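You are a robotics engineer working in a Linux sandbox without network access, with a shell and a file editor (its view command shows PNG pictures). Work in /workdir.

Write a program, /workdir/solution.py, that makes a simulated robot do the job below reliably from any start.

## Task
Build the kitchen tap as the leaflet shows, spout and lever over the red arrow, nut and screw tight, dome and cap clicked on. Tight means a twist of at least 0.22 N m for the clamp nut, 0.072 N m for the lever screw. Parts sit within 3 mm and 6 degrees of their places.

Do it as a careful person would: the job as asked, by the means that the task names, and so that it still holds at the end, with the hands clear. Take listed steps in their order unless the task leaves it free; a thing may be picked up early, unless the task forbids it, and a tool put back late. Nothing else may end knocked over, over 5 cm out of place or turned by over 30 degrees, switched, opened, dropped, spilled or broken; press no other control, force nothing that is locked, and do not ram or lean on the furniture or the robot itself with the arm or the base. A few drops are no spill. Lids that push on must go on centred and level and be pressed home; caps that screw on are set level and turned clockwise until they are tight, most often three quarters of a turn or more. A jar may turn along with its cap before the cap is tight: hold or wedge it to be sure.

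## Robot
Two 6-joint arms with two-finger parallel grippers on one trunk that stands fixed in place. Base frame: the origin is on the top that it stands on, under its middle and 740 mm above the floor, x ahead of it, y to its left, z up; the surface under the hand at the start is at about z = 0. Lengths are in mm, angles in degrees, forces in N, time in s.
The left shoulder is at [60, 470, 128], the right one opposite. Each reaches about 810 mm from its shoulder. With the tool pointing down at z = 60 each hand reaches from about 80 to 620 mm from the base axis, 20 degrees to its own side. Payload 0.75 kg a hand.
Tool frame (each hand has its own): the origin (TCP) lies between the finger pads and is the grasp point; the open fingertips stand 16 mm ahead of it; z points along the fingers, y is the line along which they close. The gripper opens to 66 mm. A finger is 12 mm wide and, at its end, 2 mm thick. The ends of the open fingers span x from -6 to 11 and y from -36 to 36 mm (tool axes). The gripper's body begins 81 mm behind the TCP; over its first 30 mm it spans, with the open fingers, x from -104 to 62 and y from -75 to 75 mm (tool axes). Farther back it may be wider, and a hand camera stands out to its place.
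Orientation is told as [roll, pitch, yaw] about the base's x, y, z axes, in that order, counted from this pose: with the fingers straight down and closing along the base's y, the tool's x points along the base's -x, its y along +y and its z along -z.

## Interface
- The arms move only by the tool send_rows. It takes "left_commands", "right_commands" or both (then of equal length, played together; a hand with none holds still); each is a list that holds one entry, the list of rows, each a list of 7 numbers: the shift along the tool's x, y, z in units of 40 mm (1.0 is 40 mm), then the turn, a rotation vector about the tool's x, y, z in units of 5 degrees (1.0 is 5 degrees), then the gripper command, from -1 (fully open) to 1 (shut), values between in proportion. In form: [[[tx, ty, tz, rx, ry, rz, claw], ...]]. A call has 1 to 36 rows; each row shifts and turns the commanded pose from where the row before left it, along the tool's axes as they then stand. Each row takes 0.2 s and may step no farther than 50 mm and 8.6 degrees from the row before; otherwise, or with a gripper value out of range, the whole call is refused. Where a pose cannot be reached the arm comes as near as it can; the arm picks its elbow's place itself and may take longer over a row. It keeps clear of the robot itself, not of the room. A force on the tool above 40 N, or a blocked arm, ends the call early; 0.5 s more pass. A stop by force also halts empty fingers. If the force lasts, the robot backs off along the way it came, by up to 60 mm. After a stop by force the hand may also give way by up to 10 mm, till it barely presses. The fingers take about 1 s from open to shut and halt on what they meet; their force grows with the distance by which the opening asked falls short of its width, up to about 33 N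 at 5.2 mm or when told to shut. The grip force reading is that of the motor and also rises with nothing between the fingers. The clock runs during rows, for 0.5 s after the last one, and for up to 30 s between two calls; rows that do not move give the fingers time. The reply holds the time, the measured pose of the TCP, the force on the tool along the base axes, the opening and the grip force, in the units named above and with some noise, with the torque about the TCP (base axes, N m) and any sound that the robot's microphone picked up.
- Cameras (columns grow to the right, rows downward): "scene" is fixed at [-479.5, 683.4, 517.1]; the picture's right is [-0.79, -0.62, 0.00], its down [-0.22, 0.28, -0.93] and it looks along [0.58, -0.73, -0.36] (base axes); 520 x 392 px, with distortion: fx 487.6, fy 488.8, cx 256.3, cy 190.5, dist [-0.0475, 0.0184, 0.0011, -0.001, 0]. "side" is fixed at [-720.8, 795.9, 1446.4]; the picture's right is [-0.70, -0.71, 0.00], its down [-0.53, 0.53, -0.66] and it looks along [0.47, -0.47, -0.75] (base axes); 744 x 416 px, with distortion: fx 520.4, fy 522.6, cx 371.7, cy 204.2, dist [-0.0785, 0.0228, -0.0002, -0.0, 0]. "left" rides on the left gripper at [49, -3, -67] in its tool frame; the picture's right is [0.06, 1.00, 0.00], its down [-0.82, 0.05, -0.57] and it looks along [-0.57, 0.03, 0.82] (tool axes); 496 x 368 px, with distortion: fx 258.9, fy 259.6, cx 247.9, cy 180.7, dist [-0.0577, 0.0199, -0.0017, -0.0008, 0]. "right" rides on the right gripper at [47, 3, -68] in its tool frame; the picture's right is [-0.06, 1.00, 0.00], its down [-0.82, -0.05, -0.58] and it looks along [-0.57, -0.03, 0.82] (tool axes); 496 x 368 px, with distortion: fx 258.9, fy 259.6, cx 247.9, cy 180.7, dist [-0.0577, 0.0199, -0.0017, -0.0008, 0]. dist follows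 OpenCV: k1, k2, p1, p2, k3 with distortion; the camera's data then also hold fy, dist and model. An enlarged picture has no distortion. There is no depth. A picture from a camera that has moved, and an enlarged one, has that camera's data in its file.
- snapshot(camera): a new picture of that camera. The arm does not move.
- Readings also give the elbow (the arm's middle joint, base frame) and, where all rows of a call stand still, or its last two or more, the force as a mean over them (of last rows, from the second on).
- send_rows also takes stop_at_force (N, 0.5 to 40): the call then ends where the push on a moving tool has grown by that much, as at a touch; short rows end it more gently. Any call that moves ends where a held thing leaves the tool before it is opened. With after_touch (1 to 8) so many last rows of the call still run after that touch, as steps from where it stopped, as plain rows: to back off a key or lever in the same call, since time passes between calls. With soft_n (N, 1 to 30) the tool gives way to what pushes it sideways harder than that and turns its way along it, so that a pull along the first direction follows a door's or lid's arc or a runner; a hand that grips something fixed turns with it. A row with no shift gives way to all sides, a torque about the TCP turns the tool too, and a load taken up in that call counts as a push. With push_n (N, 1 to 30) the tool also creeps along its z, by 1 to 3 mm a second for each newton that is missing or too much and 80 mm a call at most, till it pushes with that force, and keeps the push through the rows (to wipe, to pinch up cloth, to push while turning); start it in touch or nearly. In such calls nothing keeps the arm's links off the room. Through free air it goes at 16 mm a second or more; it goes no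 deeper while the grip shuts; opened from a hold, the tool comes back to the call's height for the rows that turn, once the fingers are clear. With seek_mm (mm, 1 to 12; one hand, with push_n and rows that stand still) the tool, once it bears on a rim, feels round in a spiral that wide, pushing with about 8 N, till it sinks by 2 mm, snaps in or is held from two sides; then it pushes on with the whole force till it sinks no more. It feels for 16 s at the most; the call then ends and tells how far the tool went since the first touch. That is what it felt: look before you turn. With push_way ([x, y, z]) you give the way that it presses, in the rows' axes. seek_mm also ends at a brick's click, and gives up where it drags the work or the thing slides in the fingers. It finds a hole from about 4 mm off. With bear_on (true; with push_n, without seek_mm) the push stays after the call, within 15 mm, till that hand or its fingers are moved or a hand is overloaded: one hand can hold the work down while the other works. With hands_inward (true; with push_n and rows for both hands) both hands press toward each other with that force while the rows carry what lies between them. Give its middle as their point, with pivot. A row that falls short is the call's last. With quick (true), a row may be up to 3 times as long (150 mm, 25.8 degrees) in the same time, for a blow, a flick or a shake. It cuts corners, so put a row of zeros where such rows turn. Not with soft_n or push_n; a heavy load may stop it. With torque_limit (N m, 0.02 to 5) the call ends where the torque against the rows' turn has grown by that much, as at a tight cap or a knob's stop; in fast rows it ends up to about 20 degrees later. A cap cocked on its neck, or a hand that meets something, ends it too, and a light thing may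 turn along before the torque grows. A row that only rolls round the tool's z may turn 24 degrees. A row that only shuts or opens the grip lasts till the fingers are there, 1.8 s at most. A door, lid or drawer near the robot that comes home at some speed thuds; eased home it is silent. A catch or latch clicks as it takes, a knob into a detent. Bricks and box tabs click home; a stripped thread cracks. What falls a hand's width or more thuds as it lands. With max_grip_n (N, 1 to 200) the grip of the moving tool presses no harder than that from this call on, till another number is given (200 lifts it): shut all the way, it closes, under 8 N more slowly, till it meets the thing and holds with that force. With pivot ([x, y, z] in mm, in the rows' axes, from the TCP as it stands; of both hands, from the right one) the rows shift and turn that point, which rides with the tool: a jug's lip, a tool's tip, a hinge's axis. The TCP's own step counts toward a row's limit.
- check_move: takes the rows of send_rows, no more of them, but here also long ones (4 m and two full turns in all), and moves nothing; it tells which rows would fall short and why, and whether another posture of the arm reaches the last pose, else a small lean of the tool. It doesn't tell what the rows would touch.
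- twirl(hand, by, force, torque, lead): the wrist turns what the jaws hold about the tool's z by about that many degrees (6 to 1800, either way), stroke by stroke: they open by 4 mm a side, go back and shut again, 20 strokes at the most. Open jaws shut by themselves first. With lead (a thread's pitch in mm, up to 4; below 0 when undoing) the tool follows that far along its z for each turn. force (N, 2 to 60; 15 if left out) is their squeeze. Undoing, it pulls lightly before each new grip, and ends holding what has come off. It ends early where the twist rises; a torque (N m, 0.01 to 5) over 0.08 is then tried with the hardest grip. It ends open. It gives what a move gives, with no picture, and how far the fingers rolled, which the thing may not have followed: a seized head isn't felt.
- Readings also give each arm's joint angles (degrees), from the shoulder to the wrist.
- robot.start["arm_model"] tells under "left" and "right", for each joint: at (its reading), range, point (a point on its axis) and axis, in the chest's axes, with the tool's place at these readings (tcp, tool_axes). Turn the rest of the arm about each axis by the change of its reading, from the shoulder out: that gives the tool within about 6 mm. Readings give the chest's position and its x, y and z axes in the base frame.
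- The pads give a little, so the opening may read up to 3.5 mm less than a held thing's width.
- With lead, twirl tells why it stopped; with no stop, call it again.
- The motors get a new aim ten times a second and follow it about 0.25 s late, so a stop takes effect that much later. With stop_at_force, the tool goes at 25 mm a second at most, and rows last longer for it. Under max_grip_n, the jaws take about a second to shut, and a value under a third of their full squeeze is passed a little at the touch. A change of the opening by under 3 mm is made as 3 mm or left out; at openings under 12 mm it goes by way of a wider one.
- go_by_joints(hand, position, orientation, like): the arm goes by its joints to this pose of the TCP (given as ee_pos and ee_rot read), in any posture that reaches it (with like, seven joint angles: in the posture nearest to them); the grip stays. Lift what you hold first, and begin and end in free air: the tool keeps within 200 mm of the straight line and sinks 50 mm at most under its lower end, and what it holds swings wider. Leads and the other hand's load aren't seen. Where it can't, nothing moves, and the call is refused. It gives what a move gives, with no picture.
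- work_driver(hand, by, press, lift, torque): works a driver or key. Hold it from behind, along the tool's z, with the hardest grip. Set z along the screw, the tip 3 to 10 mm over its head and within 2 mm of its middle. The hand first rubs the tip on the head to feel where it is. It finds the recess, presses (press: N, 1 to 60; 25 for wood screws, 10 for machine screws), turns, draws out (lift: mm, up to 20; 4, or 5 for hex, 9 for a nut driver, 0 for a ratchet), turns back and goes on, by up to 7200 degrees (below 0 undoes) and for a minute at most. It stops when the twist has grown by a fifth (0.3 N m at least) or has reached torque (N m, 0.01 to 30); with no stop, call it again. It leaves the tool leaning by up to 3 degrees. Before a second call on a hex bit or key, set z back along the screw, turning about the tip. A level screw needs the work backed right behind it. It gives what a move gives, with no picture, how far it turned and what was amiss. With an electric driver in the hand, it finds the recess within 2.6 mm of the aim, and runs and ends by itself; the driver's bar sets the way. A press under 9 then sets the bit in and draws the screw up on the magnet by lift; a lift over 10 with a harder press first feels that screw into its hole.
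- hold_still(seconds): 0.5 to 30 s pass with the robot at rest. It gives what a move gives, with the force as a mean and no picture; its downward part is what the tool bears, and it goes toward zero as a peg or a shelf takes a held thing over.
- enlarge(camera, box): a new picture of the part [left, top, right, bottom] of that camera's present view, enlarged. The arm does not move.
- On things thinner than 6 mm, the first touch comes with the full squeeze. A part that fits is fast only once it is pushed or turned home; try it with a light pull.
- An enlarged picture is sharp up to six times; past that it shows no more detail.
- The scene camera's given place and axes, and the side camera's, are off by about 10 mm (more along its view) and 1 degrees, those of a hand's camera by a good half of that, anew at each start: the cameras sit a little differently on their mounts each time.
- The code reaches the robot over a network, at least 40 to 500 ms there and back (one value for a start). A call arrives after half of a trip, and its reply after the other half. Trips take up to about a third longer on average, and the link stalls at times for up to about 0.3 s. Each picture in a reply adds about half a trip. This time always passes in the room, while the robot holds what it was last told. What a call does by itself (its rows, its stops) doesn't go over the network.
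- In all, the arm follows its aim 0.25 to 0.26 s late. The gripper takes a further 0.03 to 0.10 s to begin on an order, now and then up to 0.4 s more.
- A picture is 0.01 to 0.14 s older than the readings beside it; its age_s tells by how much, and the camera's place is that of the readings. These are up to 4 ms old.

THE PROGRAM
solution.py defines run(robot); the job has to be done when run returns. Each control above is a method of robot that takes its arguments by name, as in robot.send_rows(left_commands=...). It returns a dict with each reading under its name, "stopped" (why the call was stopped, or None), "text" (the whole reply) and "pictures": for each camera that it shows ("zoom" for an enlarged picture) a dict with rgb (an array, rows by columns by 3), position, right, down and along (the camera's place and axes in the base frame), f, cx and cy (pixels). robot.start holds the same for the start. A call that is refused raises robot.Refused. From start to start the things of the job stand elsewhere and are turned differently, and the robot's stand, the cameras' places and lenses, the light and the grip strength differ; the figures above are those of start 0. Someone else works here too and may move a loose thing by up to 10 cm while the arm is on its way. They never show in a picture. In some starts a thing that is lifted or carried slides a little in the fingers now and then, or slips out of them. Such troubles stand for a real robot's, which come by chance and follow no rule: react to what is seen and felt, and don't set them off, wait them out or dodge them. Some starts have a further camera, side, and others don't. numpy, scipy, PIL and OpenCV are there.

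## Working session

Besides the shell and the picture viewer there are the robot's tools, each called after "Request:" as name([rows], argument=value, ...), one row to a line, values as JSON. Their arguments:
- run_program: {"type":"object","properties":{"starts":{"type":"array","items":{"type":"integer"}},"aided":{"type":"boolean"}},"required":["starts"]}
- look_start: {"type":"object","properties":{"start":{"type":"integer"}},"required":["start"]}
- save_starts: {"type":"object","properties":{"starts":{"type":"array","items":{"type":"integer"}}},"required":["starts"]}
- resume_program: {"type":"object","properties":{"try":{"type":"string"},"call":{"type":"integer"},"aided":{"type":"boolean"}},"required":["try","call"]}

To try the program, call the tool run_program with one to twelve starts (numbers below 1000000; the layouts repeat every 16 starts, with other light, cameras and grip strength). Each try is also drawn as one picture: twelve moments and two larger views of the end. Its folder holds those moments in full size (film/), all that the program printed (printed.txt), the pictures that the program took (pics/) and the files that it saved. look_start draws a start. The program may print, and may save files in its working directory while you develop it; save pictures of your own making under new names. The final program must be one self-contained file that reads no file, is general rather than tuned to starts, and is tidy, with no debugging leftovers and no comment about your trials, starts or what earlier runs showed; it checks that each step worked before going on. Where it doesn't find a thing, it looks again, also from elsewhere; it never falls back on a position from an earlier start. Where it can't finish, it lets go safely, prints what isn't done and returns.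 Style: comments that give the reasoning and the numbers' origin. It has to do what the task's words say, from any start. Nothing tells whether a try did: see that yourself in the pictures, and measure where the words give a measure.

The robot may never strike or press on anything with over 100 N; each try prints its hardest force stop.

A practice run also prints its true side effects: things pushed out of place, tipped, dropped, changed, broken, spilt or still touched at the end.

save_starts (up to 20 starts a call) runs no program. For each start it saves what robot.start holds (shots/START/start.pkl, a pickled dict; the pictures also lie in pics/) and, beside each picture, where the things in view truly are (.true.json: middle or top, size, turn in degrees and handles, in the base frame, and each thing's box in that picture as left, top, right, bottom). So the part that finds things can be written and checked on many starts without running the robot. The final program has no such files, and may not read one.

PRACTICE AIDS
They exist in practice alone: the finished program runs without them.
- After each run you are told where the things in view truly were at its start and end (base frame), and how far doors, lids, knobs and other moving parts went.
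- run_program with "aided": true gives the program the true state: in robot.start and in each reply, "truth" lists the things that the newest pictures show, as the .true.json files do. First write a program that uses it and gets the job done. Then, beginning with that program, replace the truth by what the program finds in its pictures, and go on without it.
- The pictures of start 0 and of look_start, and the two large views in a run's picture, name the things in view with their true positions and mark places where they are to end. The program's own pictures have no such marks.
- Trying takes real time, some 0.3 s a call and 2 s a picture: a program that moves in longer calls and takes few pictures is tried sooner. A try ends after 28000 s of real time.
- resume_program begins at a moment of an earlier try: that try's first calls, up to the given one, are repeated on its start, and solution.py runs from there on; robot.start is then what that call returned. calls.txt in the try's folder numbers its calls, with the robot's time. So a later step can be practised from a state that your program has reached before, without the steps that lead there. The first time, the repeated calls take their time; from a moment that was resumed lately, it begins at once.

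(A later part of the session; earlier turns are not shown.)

View /workdir/v/a.png

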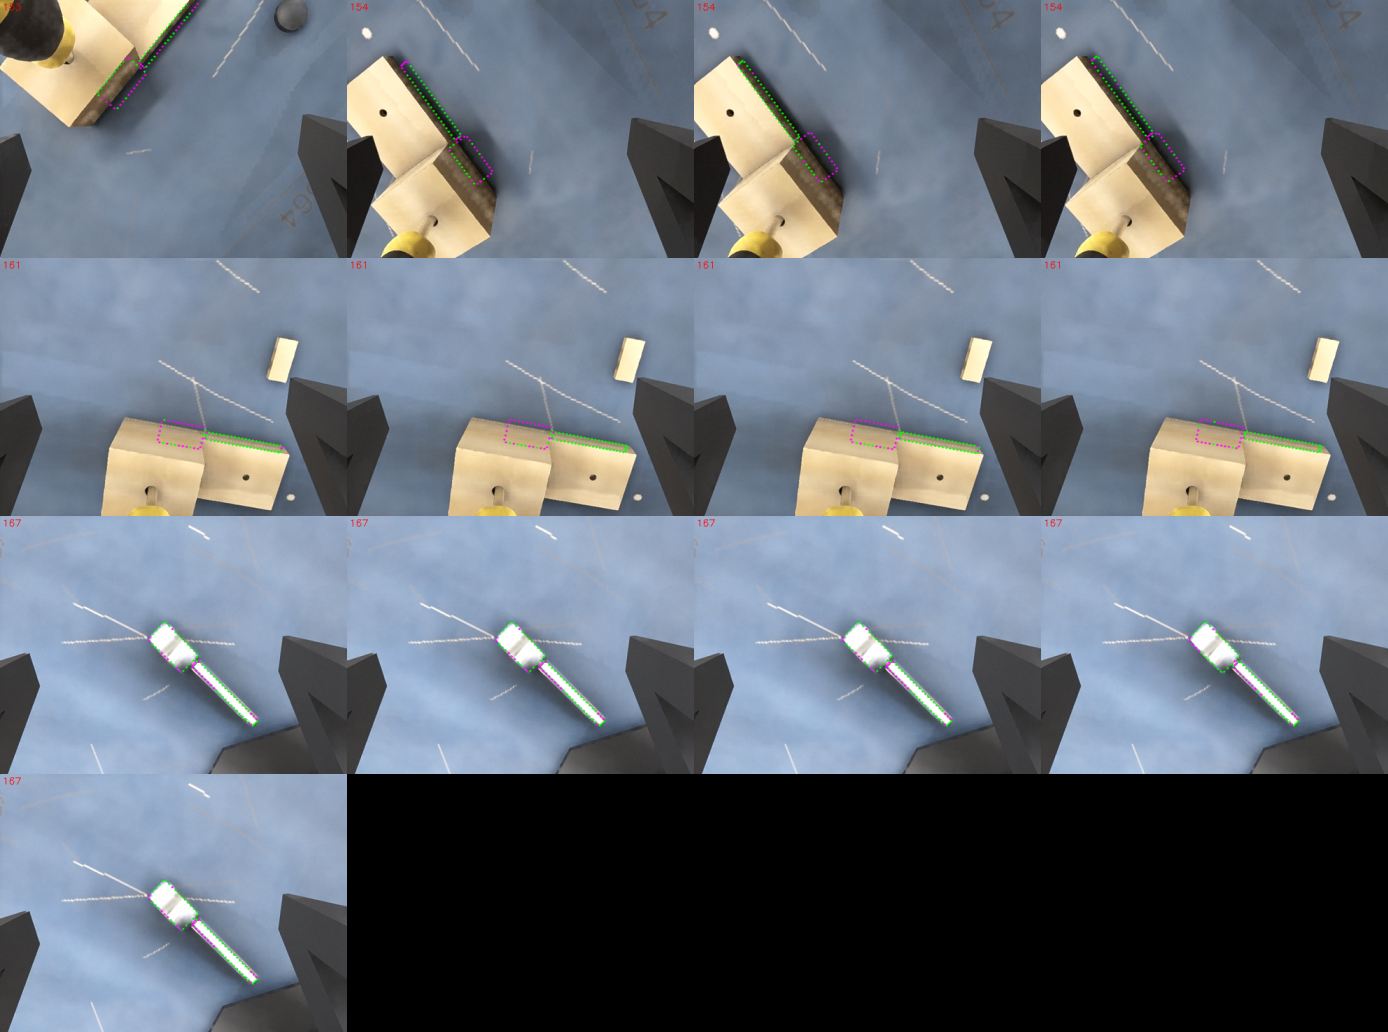

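```bash
cd /workdir && ls src && wc -l src/*.py && cat src/75_survey.py && cat dev/t43.py
```

```text
00_head.py
10_geometry.py
20_chain.py
30_arm.py
40_vision.py
45_shapes.py
46_parts.py
50_calib.py
60_room.py
70_cell.py
72_bench.py
75_survey.py
80_handling.py
90_job.py
    25 src/00_head.py
    89 src/10_geometry.py
    65 src/20_chain.py
   281 src/30_arm.py
   221 src/40_vision.py
    66 src/45_shapes.py
   214 src/46_parts.py
   118 src/50_calib.py
   100 src/60_room.py
   154 src/70_cell.py
   148 src/72_bench.py
   316 src/75_survey.py
   292 src/80_handling.py
   378 src/90_job.py
  2467 total


# ---------------------------------------------------------------- finding the parts

LYING = [0.7, 0.7, 10, 10, 10, 1.5]  # how far a part on the bench may be from a guess: degrees, then mm
LEANING = [5, 5, 10, 10, 10, 3]


def same_way(part, T, like):
    """Of the poses in which the part looks the same as in T, the one turned most like the other."""
    angle = swing(T[:3, 2], T[:3, 0], like[:3, 0])
    return T @ turn(Z * (angle - (wrap(angle, part.period) if part.period else 0)))


def over(place, part, T):
    """A pose shifted level till the part's mark is over a place."""
    return shift((place - apply(T, part.mark)) * [1, 1, 0]) @ T


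def fit_screw(view, guesses, reach):
    """A lying screw's edges mirror the bench, but its thread and facets stand out as a patch of fine detail."""
    view = view.reduced(guesses[0][:3, 3], SCREW.detail)
    overlay = Overlay(view, view.camera, SCREW.outline, view.fingers())
    span, shown = int(reach / SCREW.detail), 1 - overlay.hidden
    detail = cv2.GaussianBlur(((overlay.image - cv2.GaussianBlur(overlay.image, (0, 0), 1.2)) ** 2).sum(-1), (0, 0), 1)
    detail = np.pad(detail / (detail + 36 * max(0.1, np.median(detail))), span)
    likeness, best = 0, guesses[0]
    for T in guesses:
        drawn = view.mask_of([apply(overlay.to_camera @ T, solid) for solid in SCREW.solids])
        apart = cv2.distanceTransform(1 - drawn, cv2.DIST_L2, 3)
        core, ground = (apart < 1.5) * shown, (np.abs(apart - 6) < 4) * shown
        if core.sum() > 400:  # a third of it
            x, y, w, h = cv2.boundingRect(core | ground)
            pattern = (core / core.sum() - ground / ground.sum())[y:y + h, x:x + w].astype(np.float32)
            votes = cv2.matchTemplate(detail[y:y + h + 2 * span, x:x + w + 2 * span], pattern, cv2.TM_CCORR)
            _, score, _, at = cv2.minMaxLoc(votes)
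            if score > likeness:
                mark = apply(T, SCREW.mark)
                likeness, best = score, over(view.on_level(view.project(mark) + at - span, mark[2]), SCREW, T)
    fit = refine([overlay], best, best, [0.7, 0.7, 4, 0.5, 0.5, 0.5], (3, 2, 1.5))
    return fit._replace(share=min(1.4 * likeness, fit.share + 0.2))  # scaled to match the other parts' shares


def stripes(view, poses):
    """How plainly the spout's tube shows at each pose: its back mirrors the ceiling, its flanks the bench."""
    light, scores = np.where(view.fingers(SPOUT), np.nan, np.log(view.smooth()[..., 0] + 3)), []
    for T in poses:
        tube = T @ SPOUT.pieces[1].frame
        spine = apply(tube, grid(0, 0, np.arange(50, 170, 4)))
        sight = unit(view.camera[:3, 3] - spine)
        back, aside = spine + 10 * unit(sight + Z), unit(np.cross(tube[:3, 2], sight))
        at = view.project(back[:, None] + aside[:, None] * np.arange(-11.5, 12)[:, None]).astype(np.float32)
        left, near, far, right = cv2.remap(light, at, None, cv2.INTER_LINEAR, borderValue=np.nan).reshape(-1, 4, 6).mean(2).T
        contrast = np.tanh(2 * (near - left)) + np.tanh(2 * (far - right))
        scores.append(np.nansum(contrast) / 2 / len(spine))
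    return np.array(scores)


def swung(part, T, yaws):
    """The pose turned by each of these angles about the upright through the part's mark."""
    return [over(apply(T, part.mark), part, turn(Z * yaw) @ T) for yaw in yaws]


def aimed(view, T, reach):
    """The spout's pose, turned onto the stripe of its tube; the outline alone may settle on a highlight."""
    poses = swung(SPOUT, T, np.arange(-reach, reach + 0.1, 0.5))
    scores = stripes(view, poses)
    return poses[scores.argmax()] if scores.max() > 0.3 else None


def swivel(view, home):
    """How far the spout is swung on the tap, or None. Its stripe lies a little to one side; its edges do not."""
    if (T := aimed(view, home, 45)) is None:
        return None
    view = view.reduced(home[:3, 3], 0.8)
    overlay = Overlay(view, view.camera, SPOUT.pieces[1].outline, view.fingers(SPOUT))

    def edges(yaw):
        _, at, normals, _ = overlay.lay(home @ turn(Z * yaw))
        columns, rows = np.round(at).astype(int).T
        return overlay.edge_maps[direction_of(normals), rows, columns].sum()

    return max(heading(inv(home) @ T) + np.arange(-2.5, 2.6, 0.25), key=edges)


def right_way_round(view, T):
    """The cap's pose, turned over if need be: one face has a bore, and seen edge on, the other one bulges."""
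    def bench_over_top(P):
        crown, wall = (view.mask_of([apply(inv(view.camera) @ P, piece.hull)]) for piece in (CROWN, CAP.pieces[0]))
        return tint(view)[crown > wall].sum() / ((crown > wall).sum() + 1)

    towards = unit(apply(inv(T), view.camera[:3, 3]))[2]
    open_side, shut_side = [T, T @ lying(8.5, 180)][::1 if towards < 0 else -1]
    if abs(towards) < 0.25:
        return min(open_side, shut_side, key=bench_over_top)
    return open_side if fit_part(view, BORE, [open_side], 1.5, np.ones(6)).share > 0.5 else shut_side


def with_heading(view, part, T):
    """The pose, if the picture also shows which way the part points, or else None."""
    if part is CAP:
        return right_way_round(view, T)
    if part.toppled(T):  # the hub of a lever on its side has 34 edge points, and alone is like any little block
        return T if fit_part(view, part, [T], 1, LYING).count > 44 else None
    if part is SPOUT:
        return aimed(view, T, 15)
    if part is CARTRIDGE:
        poses = [T @ turn(Z * yaw) for yaw in range(0, 360, 90)]  # the stem is square
        keys = [view.mask_of([apply(inv(view.camera) @ P, part.solids[-1])]) for P in poses]
        redness = np.array([(key * (np.log(view.smooth() + 3) @ RED)).sum() / (key.sum() + 1) for key in keys])
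        return poses[redness.argmax()] if redness.max() > max(0, np.sort(redness)[-2]) + 0.2 else None
    if part is LEVER:
        counts = [fit_part(view, part, [T @ turn(Z * yaw)], 1, LYING).count for yaw in (0, 120, 240)]
        return T if counts[0] > max(counts[1:]) + 18 else None
    return T


def fit_lying(view, part, guesses):
    if part is SCREW:
        return fit_screw(view, guesses, 10)
    reach, spread = (0.8 * part.span, LEANING) if part.toppled(guesses[0]) else (10, LYING)
    if part is SPOUT and spread is LYING:
        guesses = [guesses[k] for k in np.argsort(-stripes(view, guesses))[:6]]
    fit = fit_part(view, part, guesses, reach, LYING)
    return max([fit] + [fit_part(view, part, [shift(Z * rise) @ fit.pose], 5, spread) for rise in (-3, 3)], key=worth)


def fit_leaning(view, part, T):
    """The pose of a part that lies about as in T, but has one side up on something."""
    level = T[2, 3] - part.span * lean(T) / 115  # a part that tips on its rim rises by its radius times the angle
    tilts = [shift(Z * (level + part.span * angle / 115)) @ turn(compass(way) * angle)
             for angle in (8, 16) for way in range(0, 360, 30)]
    guesses = [over(apply(T, part.mark), part, tilt @ turn(Z * heading(T))) for tilt in tilts]
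    fit = max((fit_part(view, part, guesses[k::3], 15, LEANING) for k in range(3)), key=worth)
    return fit_part(view, part, [fit.pose @ turn(Z * yaw) for yaw in (0, -5, 5, -10, 10)], 3, LEANING)


def best_of(view, fits):
    """The part whose fit is best, and that fit. Parts are taken to lean only if none fits well as it is."""
    if max(fit.share for _, fit in fits) < 0.7:
        leaning = [(part, fit_leaning(view, part, fit.pose)) for part, fit in fits if lean(fit.pose) < 45]
        fits = fits + [(part, fit) for part, fit in leaning if fit.share > 0.7]
    return max(fits, key=lambda item: item[1].share * (item[1].count > 20))


def identify(view, place, parts, lost=None):
    """Which of these parts lies at a place, and how, or None. The rings are much alike, so the best match counts."""
    def fit_as(part, rests):
        long = part in (SPOUT, LEVER) or 45 < lean(rests[0]) < 135
        yaws = range(0, 360, 5) if long else range(0, part.period or 1, 10)
        poses = [over(place, part, shift(place) @ rest) for rest in rests]
        return fit_lying(view, part, [guess for T in poses for guess in swung(part, T, yaws)])

    ways = {part: [part.rests] + [[fall] for fall in part.falls if part is lost] for part in parts}
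    part, fit = best_of(view, [(part, max((fit_as(part, rests) for rests in ways[part]), key=worth)) for part in parts])
    least = 0.62 if part is not CAP else 0.78 if place[2] > GAP_TOP else 0.68  # the slab's dark spots look like the cap
    return (part, fit.pose) if fit.share > least and fit.count > 20 else None


def extent(part):
    """How far round its mark a picture has to reach to tell what the part is and how it is turned."""
    return {SPOUT: 130, LEVER: 90, SCREW: 22}.get(part, 42)


class Survey(Cell):
    """Finds the parts: pictures from high up give leads, and a closer look settles each."""

    def __init__(self, robot):
        super().__init__(robot)
        self.bench_top = None  # where on the bench a part can lie
        self.first_seen = {}

    @property
    def fitter(self):
        """Only the nearer arm reaches the top of the tap with its fingers upright."""
        return self.nearest(self.stand[:3, 3])[0]

    def on_tap(self, part):
        T = self.places.get(part)
        return T is not None and np.linalg.norm((T - self.stand)[:2, 3]) < 5 and T[2, 3] > SLAB_TOP - 3

    def forget(self, part):
        self.last_seen[part] = self.places.pop(part)[:3, 3]

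    def lose(self, part, why):
        self.forget(part)
        raise Trouble(f"the {part.name} {why}")

    def solids(self, places):
        return ([apply(T, solid) for part, T in places.items() for solid in part.solids]
                + [apply(self.stand, piece.hull) for piece in (SLAB, BODY)])

    def map_bench(self):
        self.first_seen = self.places | self.first_seen
        clutter, self.bench_top = map_clutter(self.overviews, self.solids(self.first_seen), self.body)
        rests = [np.r_[T[:2, 3], -3] for T in self.first_seen.values() if T[2, 3] > 9]  # hidden under raised parts
        self.clutter = np.vstack([clutter] + rests)

    def lead(self, part, places, tried):
        """The first of these places that is untried and has room for the part, or None."""
        room = self.room(clutter=part is SCREW)  # the larger parts count as clutter themselves till they are found
        for place in places:
            x, y, level = apply(inv(self.stand), place)
            if (self.bench_top[tuple(((place[:2] - BENCH_CORNER) / CUBE[:2]).astype(int))]
                    and SLAB.holds([(x, y, 1)])[0] == (level > 0) and math.hypot(x, y) > BODY_RADIUS + part.span / 2
                    and min(np.linalg.norm(place - arm.chain.shoulder) for arm in self.arms) < 680  # in reach
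                    and room.distance(place + grid(0, 0, np.arange(12, 61, 4))).min() > 10
                    and all(np.linalg.norm(place - other) > 12 for other in tried)):
                return place
        return None

    def loose(self, sought):
        """The part that is sought, and those that could be taken for it."""
        return [part for part in PARTS if part is sought or not (part is SCREW or self.on_tap(part))]

    def inspect(self, place, sought):
        """Look closely at a place, from several sides if need be, and note whichever part lies there."""
        misses, loose = 0, self.loose(sought)
        for slant in (0, -12, 10, -22, 20):
            distances = np.arange(170 + extent(sought), 420, 50)
            middle = place + Z * sought.mark.clip(0)
            if misses < 2 and (arm := self.face(middle, distances, [PLUMB + slant])):
                view = arm.look(middle, extent(sought))
                part, T = identify(view, place, loose, sought if sought in self.first_seen else None) or (None, None)
                if part is None or part.toppled(T) and self.room(part, clutter=False).distance(T[:3, 3]) < 10:
                    misses += 1
                elif extent(part) != extent(sought):
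                    sought = part
                elif (T := with_heading(view, part, T)) is not None:
                    self.places[part] = T
                    return

    def search(self, parts, views, tried, levels=(0,)):
        likely = {}
        for part in (part for part in parts if part not in self.places):
            scored = list(likely_places(views, part, levels))
            if part in self.first_seen and part.falls:
                scored += changed_places(views, self.solids(self.places), self.room())
            if part in self.first_seen and part in self.last_seen:  # what was lost has seldom gone far
                scored = [(score - min(0.25, math.dist(place[:2], self.last_seen[part][:2]) / 500), place)
                          for score, place in scored]
            likely[part] = [place for _, place in sorted(scored, key=lambda item: -item[0])]
        for _ in range(4):
            leads = [(part, place) for part in likely
                     if part not in self.places and (place := self.lead(part, likely[part], tried)) is not None]
            for part, place in sorted(leads, key=lambda lead: -lead[1][1]):  # one arm's side, then the other's
                if part not in self.places and all(np.linalg.norm(place - other) > 12 for other in tried):
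                    tried.append(place)
                    self.last_seen.setdefault(part, place)
                    self.inspect(place, part)
        if self.places.keys() - self.first_seen.keys() - {SCREW}:
            self.map_bench()

    def screens(self, part, T):
        """The slab, if a part at T is so low that it can get under it."""
        plate = np.maximum(SLAB.hull, [-np.inf, -np.inf, GAP_TOP])
        return [apply(self.stand, plate)] * bool(apply(T, part.corners)[:, 2].max() < GAP_TOP)

    def peer_under(self, part, edge):
        """Look at the foot of one edge of the slab from outside, since from above the slab hides it."""
        middle, outward = apply(self.stand, edge), self.stand[:3, :3] @ unit(edge)
        if not (arm := self.face(middle, (200, 240, 280), (-25, -15, -5, 5), outward)):
            return
        leads = sorted(likely_places([arm.look(middle, 75)], part, (0,), 0.25), key=lambda lead: -lead[0])
        places = [place for _, place in leads if abs((place - middle) @ outward) < 35 and math.dist(place, middle) < 85]
        for place in places[:3]:
            view = arm.look(place, extent(part))
            view.screens = self.screens(part, part.rests[0])
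            found, T = identify(view, place, self.loose(part)) or (None, None)
            if found is part and (T := with_heading(view, part, T)) is not None:
                self.places[part] = T
                return

    def locate(self, part):
        """If a part is missing, look where it last was, round the tap, over all the bench, and under the slab."""
        near, tap = self.last_seen.get(part, self.stand[:3, 3])[:2], self.stand[:2, 3]
        around, tried = 130 * compass(np.arange(45, 360, 90))[:, :2], []
        for spots in ([near], near + around, tap + around, LOOKOUTS, LOOKOUTS * [1, 1.3] + [-60, 0]):
            if part not in self.places:
                self.search([part], self.scan(spots), tried, (0, SLAB_TOP))
        for edge in (Y * SLAB_SIDE, -Y * SLAB_SIDE, X * SLAB_FRONT, X * SLAB_BACK):
            if part not in self.places:
                self.peer_under(part, edge)
        return part in self.places

    def survey(self):
        large = [part for part in PARTS if part is not SCREW]
        self.map_bench()
        self.search(large, self.details, [])
        for part in large:
            self.locate(part)
        # From above, anything may be as tall as the driver; views from the side tell its true height.
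        tall = self.clutter[(self.clutter[:, 2] == 10 * CUBE[2]) & (np.abs(self.clutter[:, 1]) < 440)]
        for _ in range(3):
            if len(tall):
                same = np.linalg.norm(tall - tall[np.abs(tall[:, 1]).argmin()], axis=1) < 140
                middle, tall = tall[same].mean(0), tall[~same]
                self.overviews += self.tour(self.nearest(middle)[0], middle, (260, 330), (-15, 5), 4)
        self.map_bench()
        self.search([SCREW], self.details, [])
        self.locate(SCREW)

    def relook(self, arm, part):
        """Fit a part afresh from where the arm is."""
        T = self.places[part]
        view = arm.look(apply(T, part.corners), 10)
        view.screens = self.screens(part, T)
        yaws = (0, -5, 5, -10, 10, -15, 15) if part.period or part is SCREW else (0,)
        _, fit = best_of(view, [(part, fit_lying(view, part, swung(part, T, yaws)))])
        if fit.share < 0.5:
            self.lose(part, "is not where it was")
        self.places[part] = same_way(part, fit.pose, T)
        if (part is CARTRIDGE or part.toppled(T)) and (seen := with_heading(view, part, self.places[part])) is not None:
            self.places[part] = seen
        if np.linalg.norm(rotvec(inv(T) @ self.places[part])) > 10:
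            raise Trouble(f"the {part.name} has turned")
from pv import *
import json
S,vs=views('runs/049_start233'); arm=S['arms']['right']; arm.set_errors(arm.errors*0); arm.width=66
run='runs/062_start249'
fs=sorted([f for f in glob.glob(run+'/pics/*.png') if not os.path.basename(f).startswith('000')],key=lambda f:int(os.path.basename(f).split('_')[0]))
print([len(p.rim[0]) for p in LEVER.fallen[0].pieces])
class V(View):
    camera=None
ims=[]
for i in (153,154,160,161,167):
    j=json.load(open(fs[i][:-3]+'json')); v=V.__new__(V); v.arm=arm; v.q=arm.q; v.width=66; v.part=v.held=None; v.rgb=np.ascontiguousarray(cv2.imread(fs[i])[:,:,::-1]); v.f=j['f']; v.centre=np.array([j['cx'],j['cy']]); v.size=np.array(v.rgb.shape[1::-1]); v.screens=[]; v.camera=camera_pose(j)
    for d in ([0,0,0],[15,0,0],[-15,0,0],[0,15,0],[0,-15,0]):
        place=v.on_level(v.size/2,16)*[1,1,0]+d
        r=identify(v,place,[LEVER,CAP],LEVER)
        if r:
            p,T=r; f=fit_part(v,p,[T],1,LYING); print(i,d,p.name,round(lean(T)),round(f.share,2),f.count,with_heading(v,p,T) is not None)
            ims.append(draw(v,(p.fallen[int(lean(T)>135)] if p.toppled(T) else p).outline,T,text=str(i)))
        else: print(i,d,None)
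mont(ims,'v/a.png',4,.7)
```

```bash
cd /workdir && diff -r dev/src_v4 src
```

```text
diff -r dev/src_v4/70_cell.py src/70_cell.py
66a67,69
>         opening, widens = arm.opening, arm.opening > arm.width + 3
>         if widens:  # opened on the way, the fingers could sweep into something
>             arm.opening = arm.width
67a71,72
>         if widens:
>             arm.grip(opening, rest=5)
diff -r dev/src_v4/75_survey.py src/75_survey.py
103,104c103,104
<     if part.toppled(T):
<         return T
---
>     if part.toppled(T):  # the hub of a lever on its side has 34 edge points, and alone is like any little block
>         return T if fit_part(view, part, [T], 1, LYING).count > 44 else None
```

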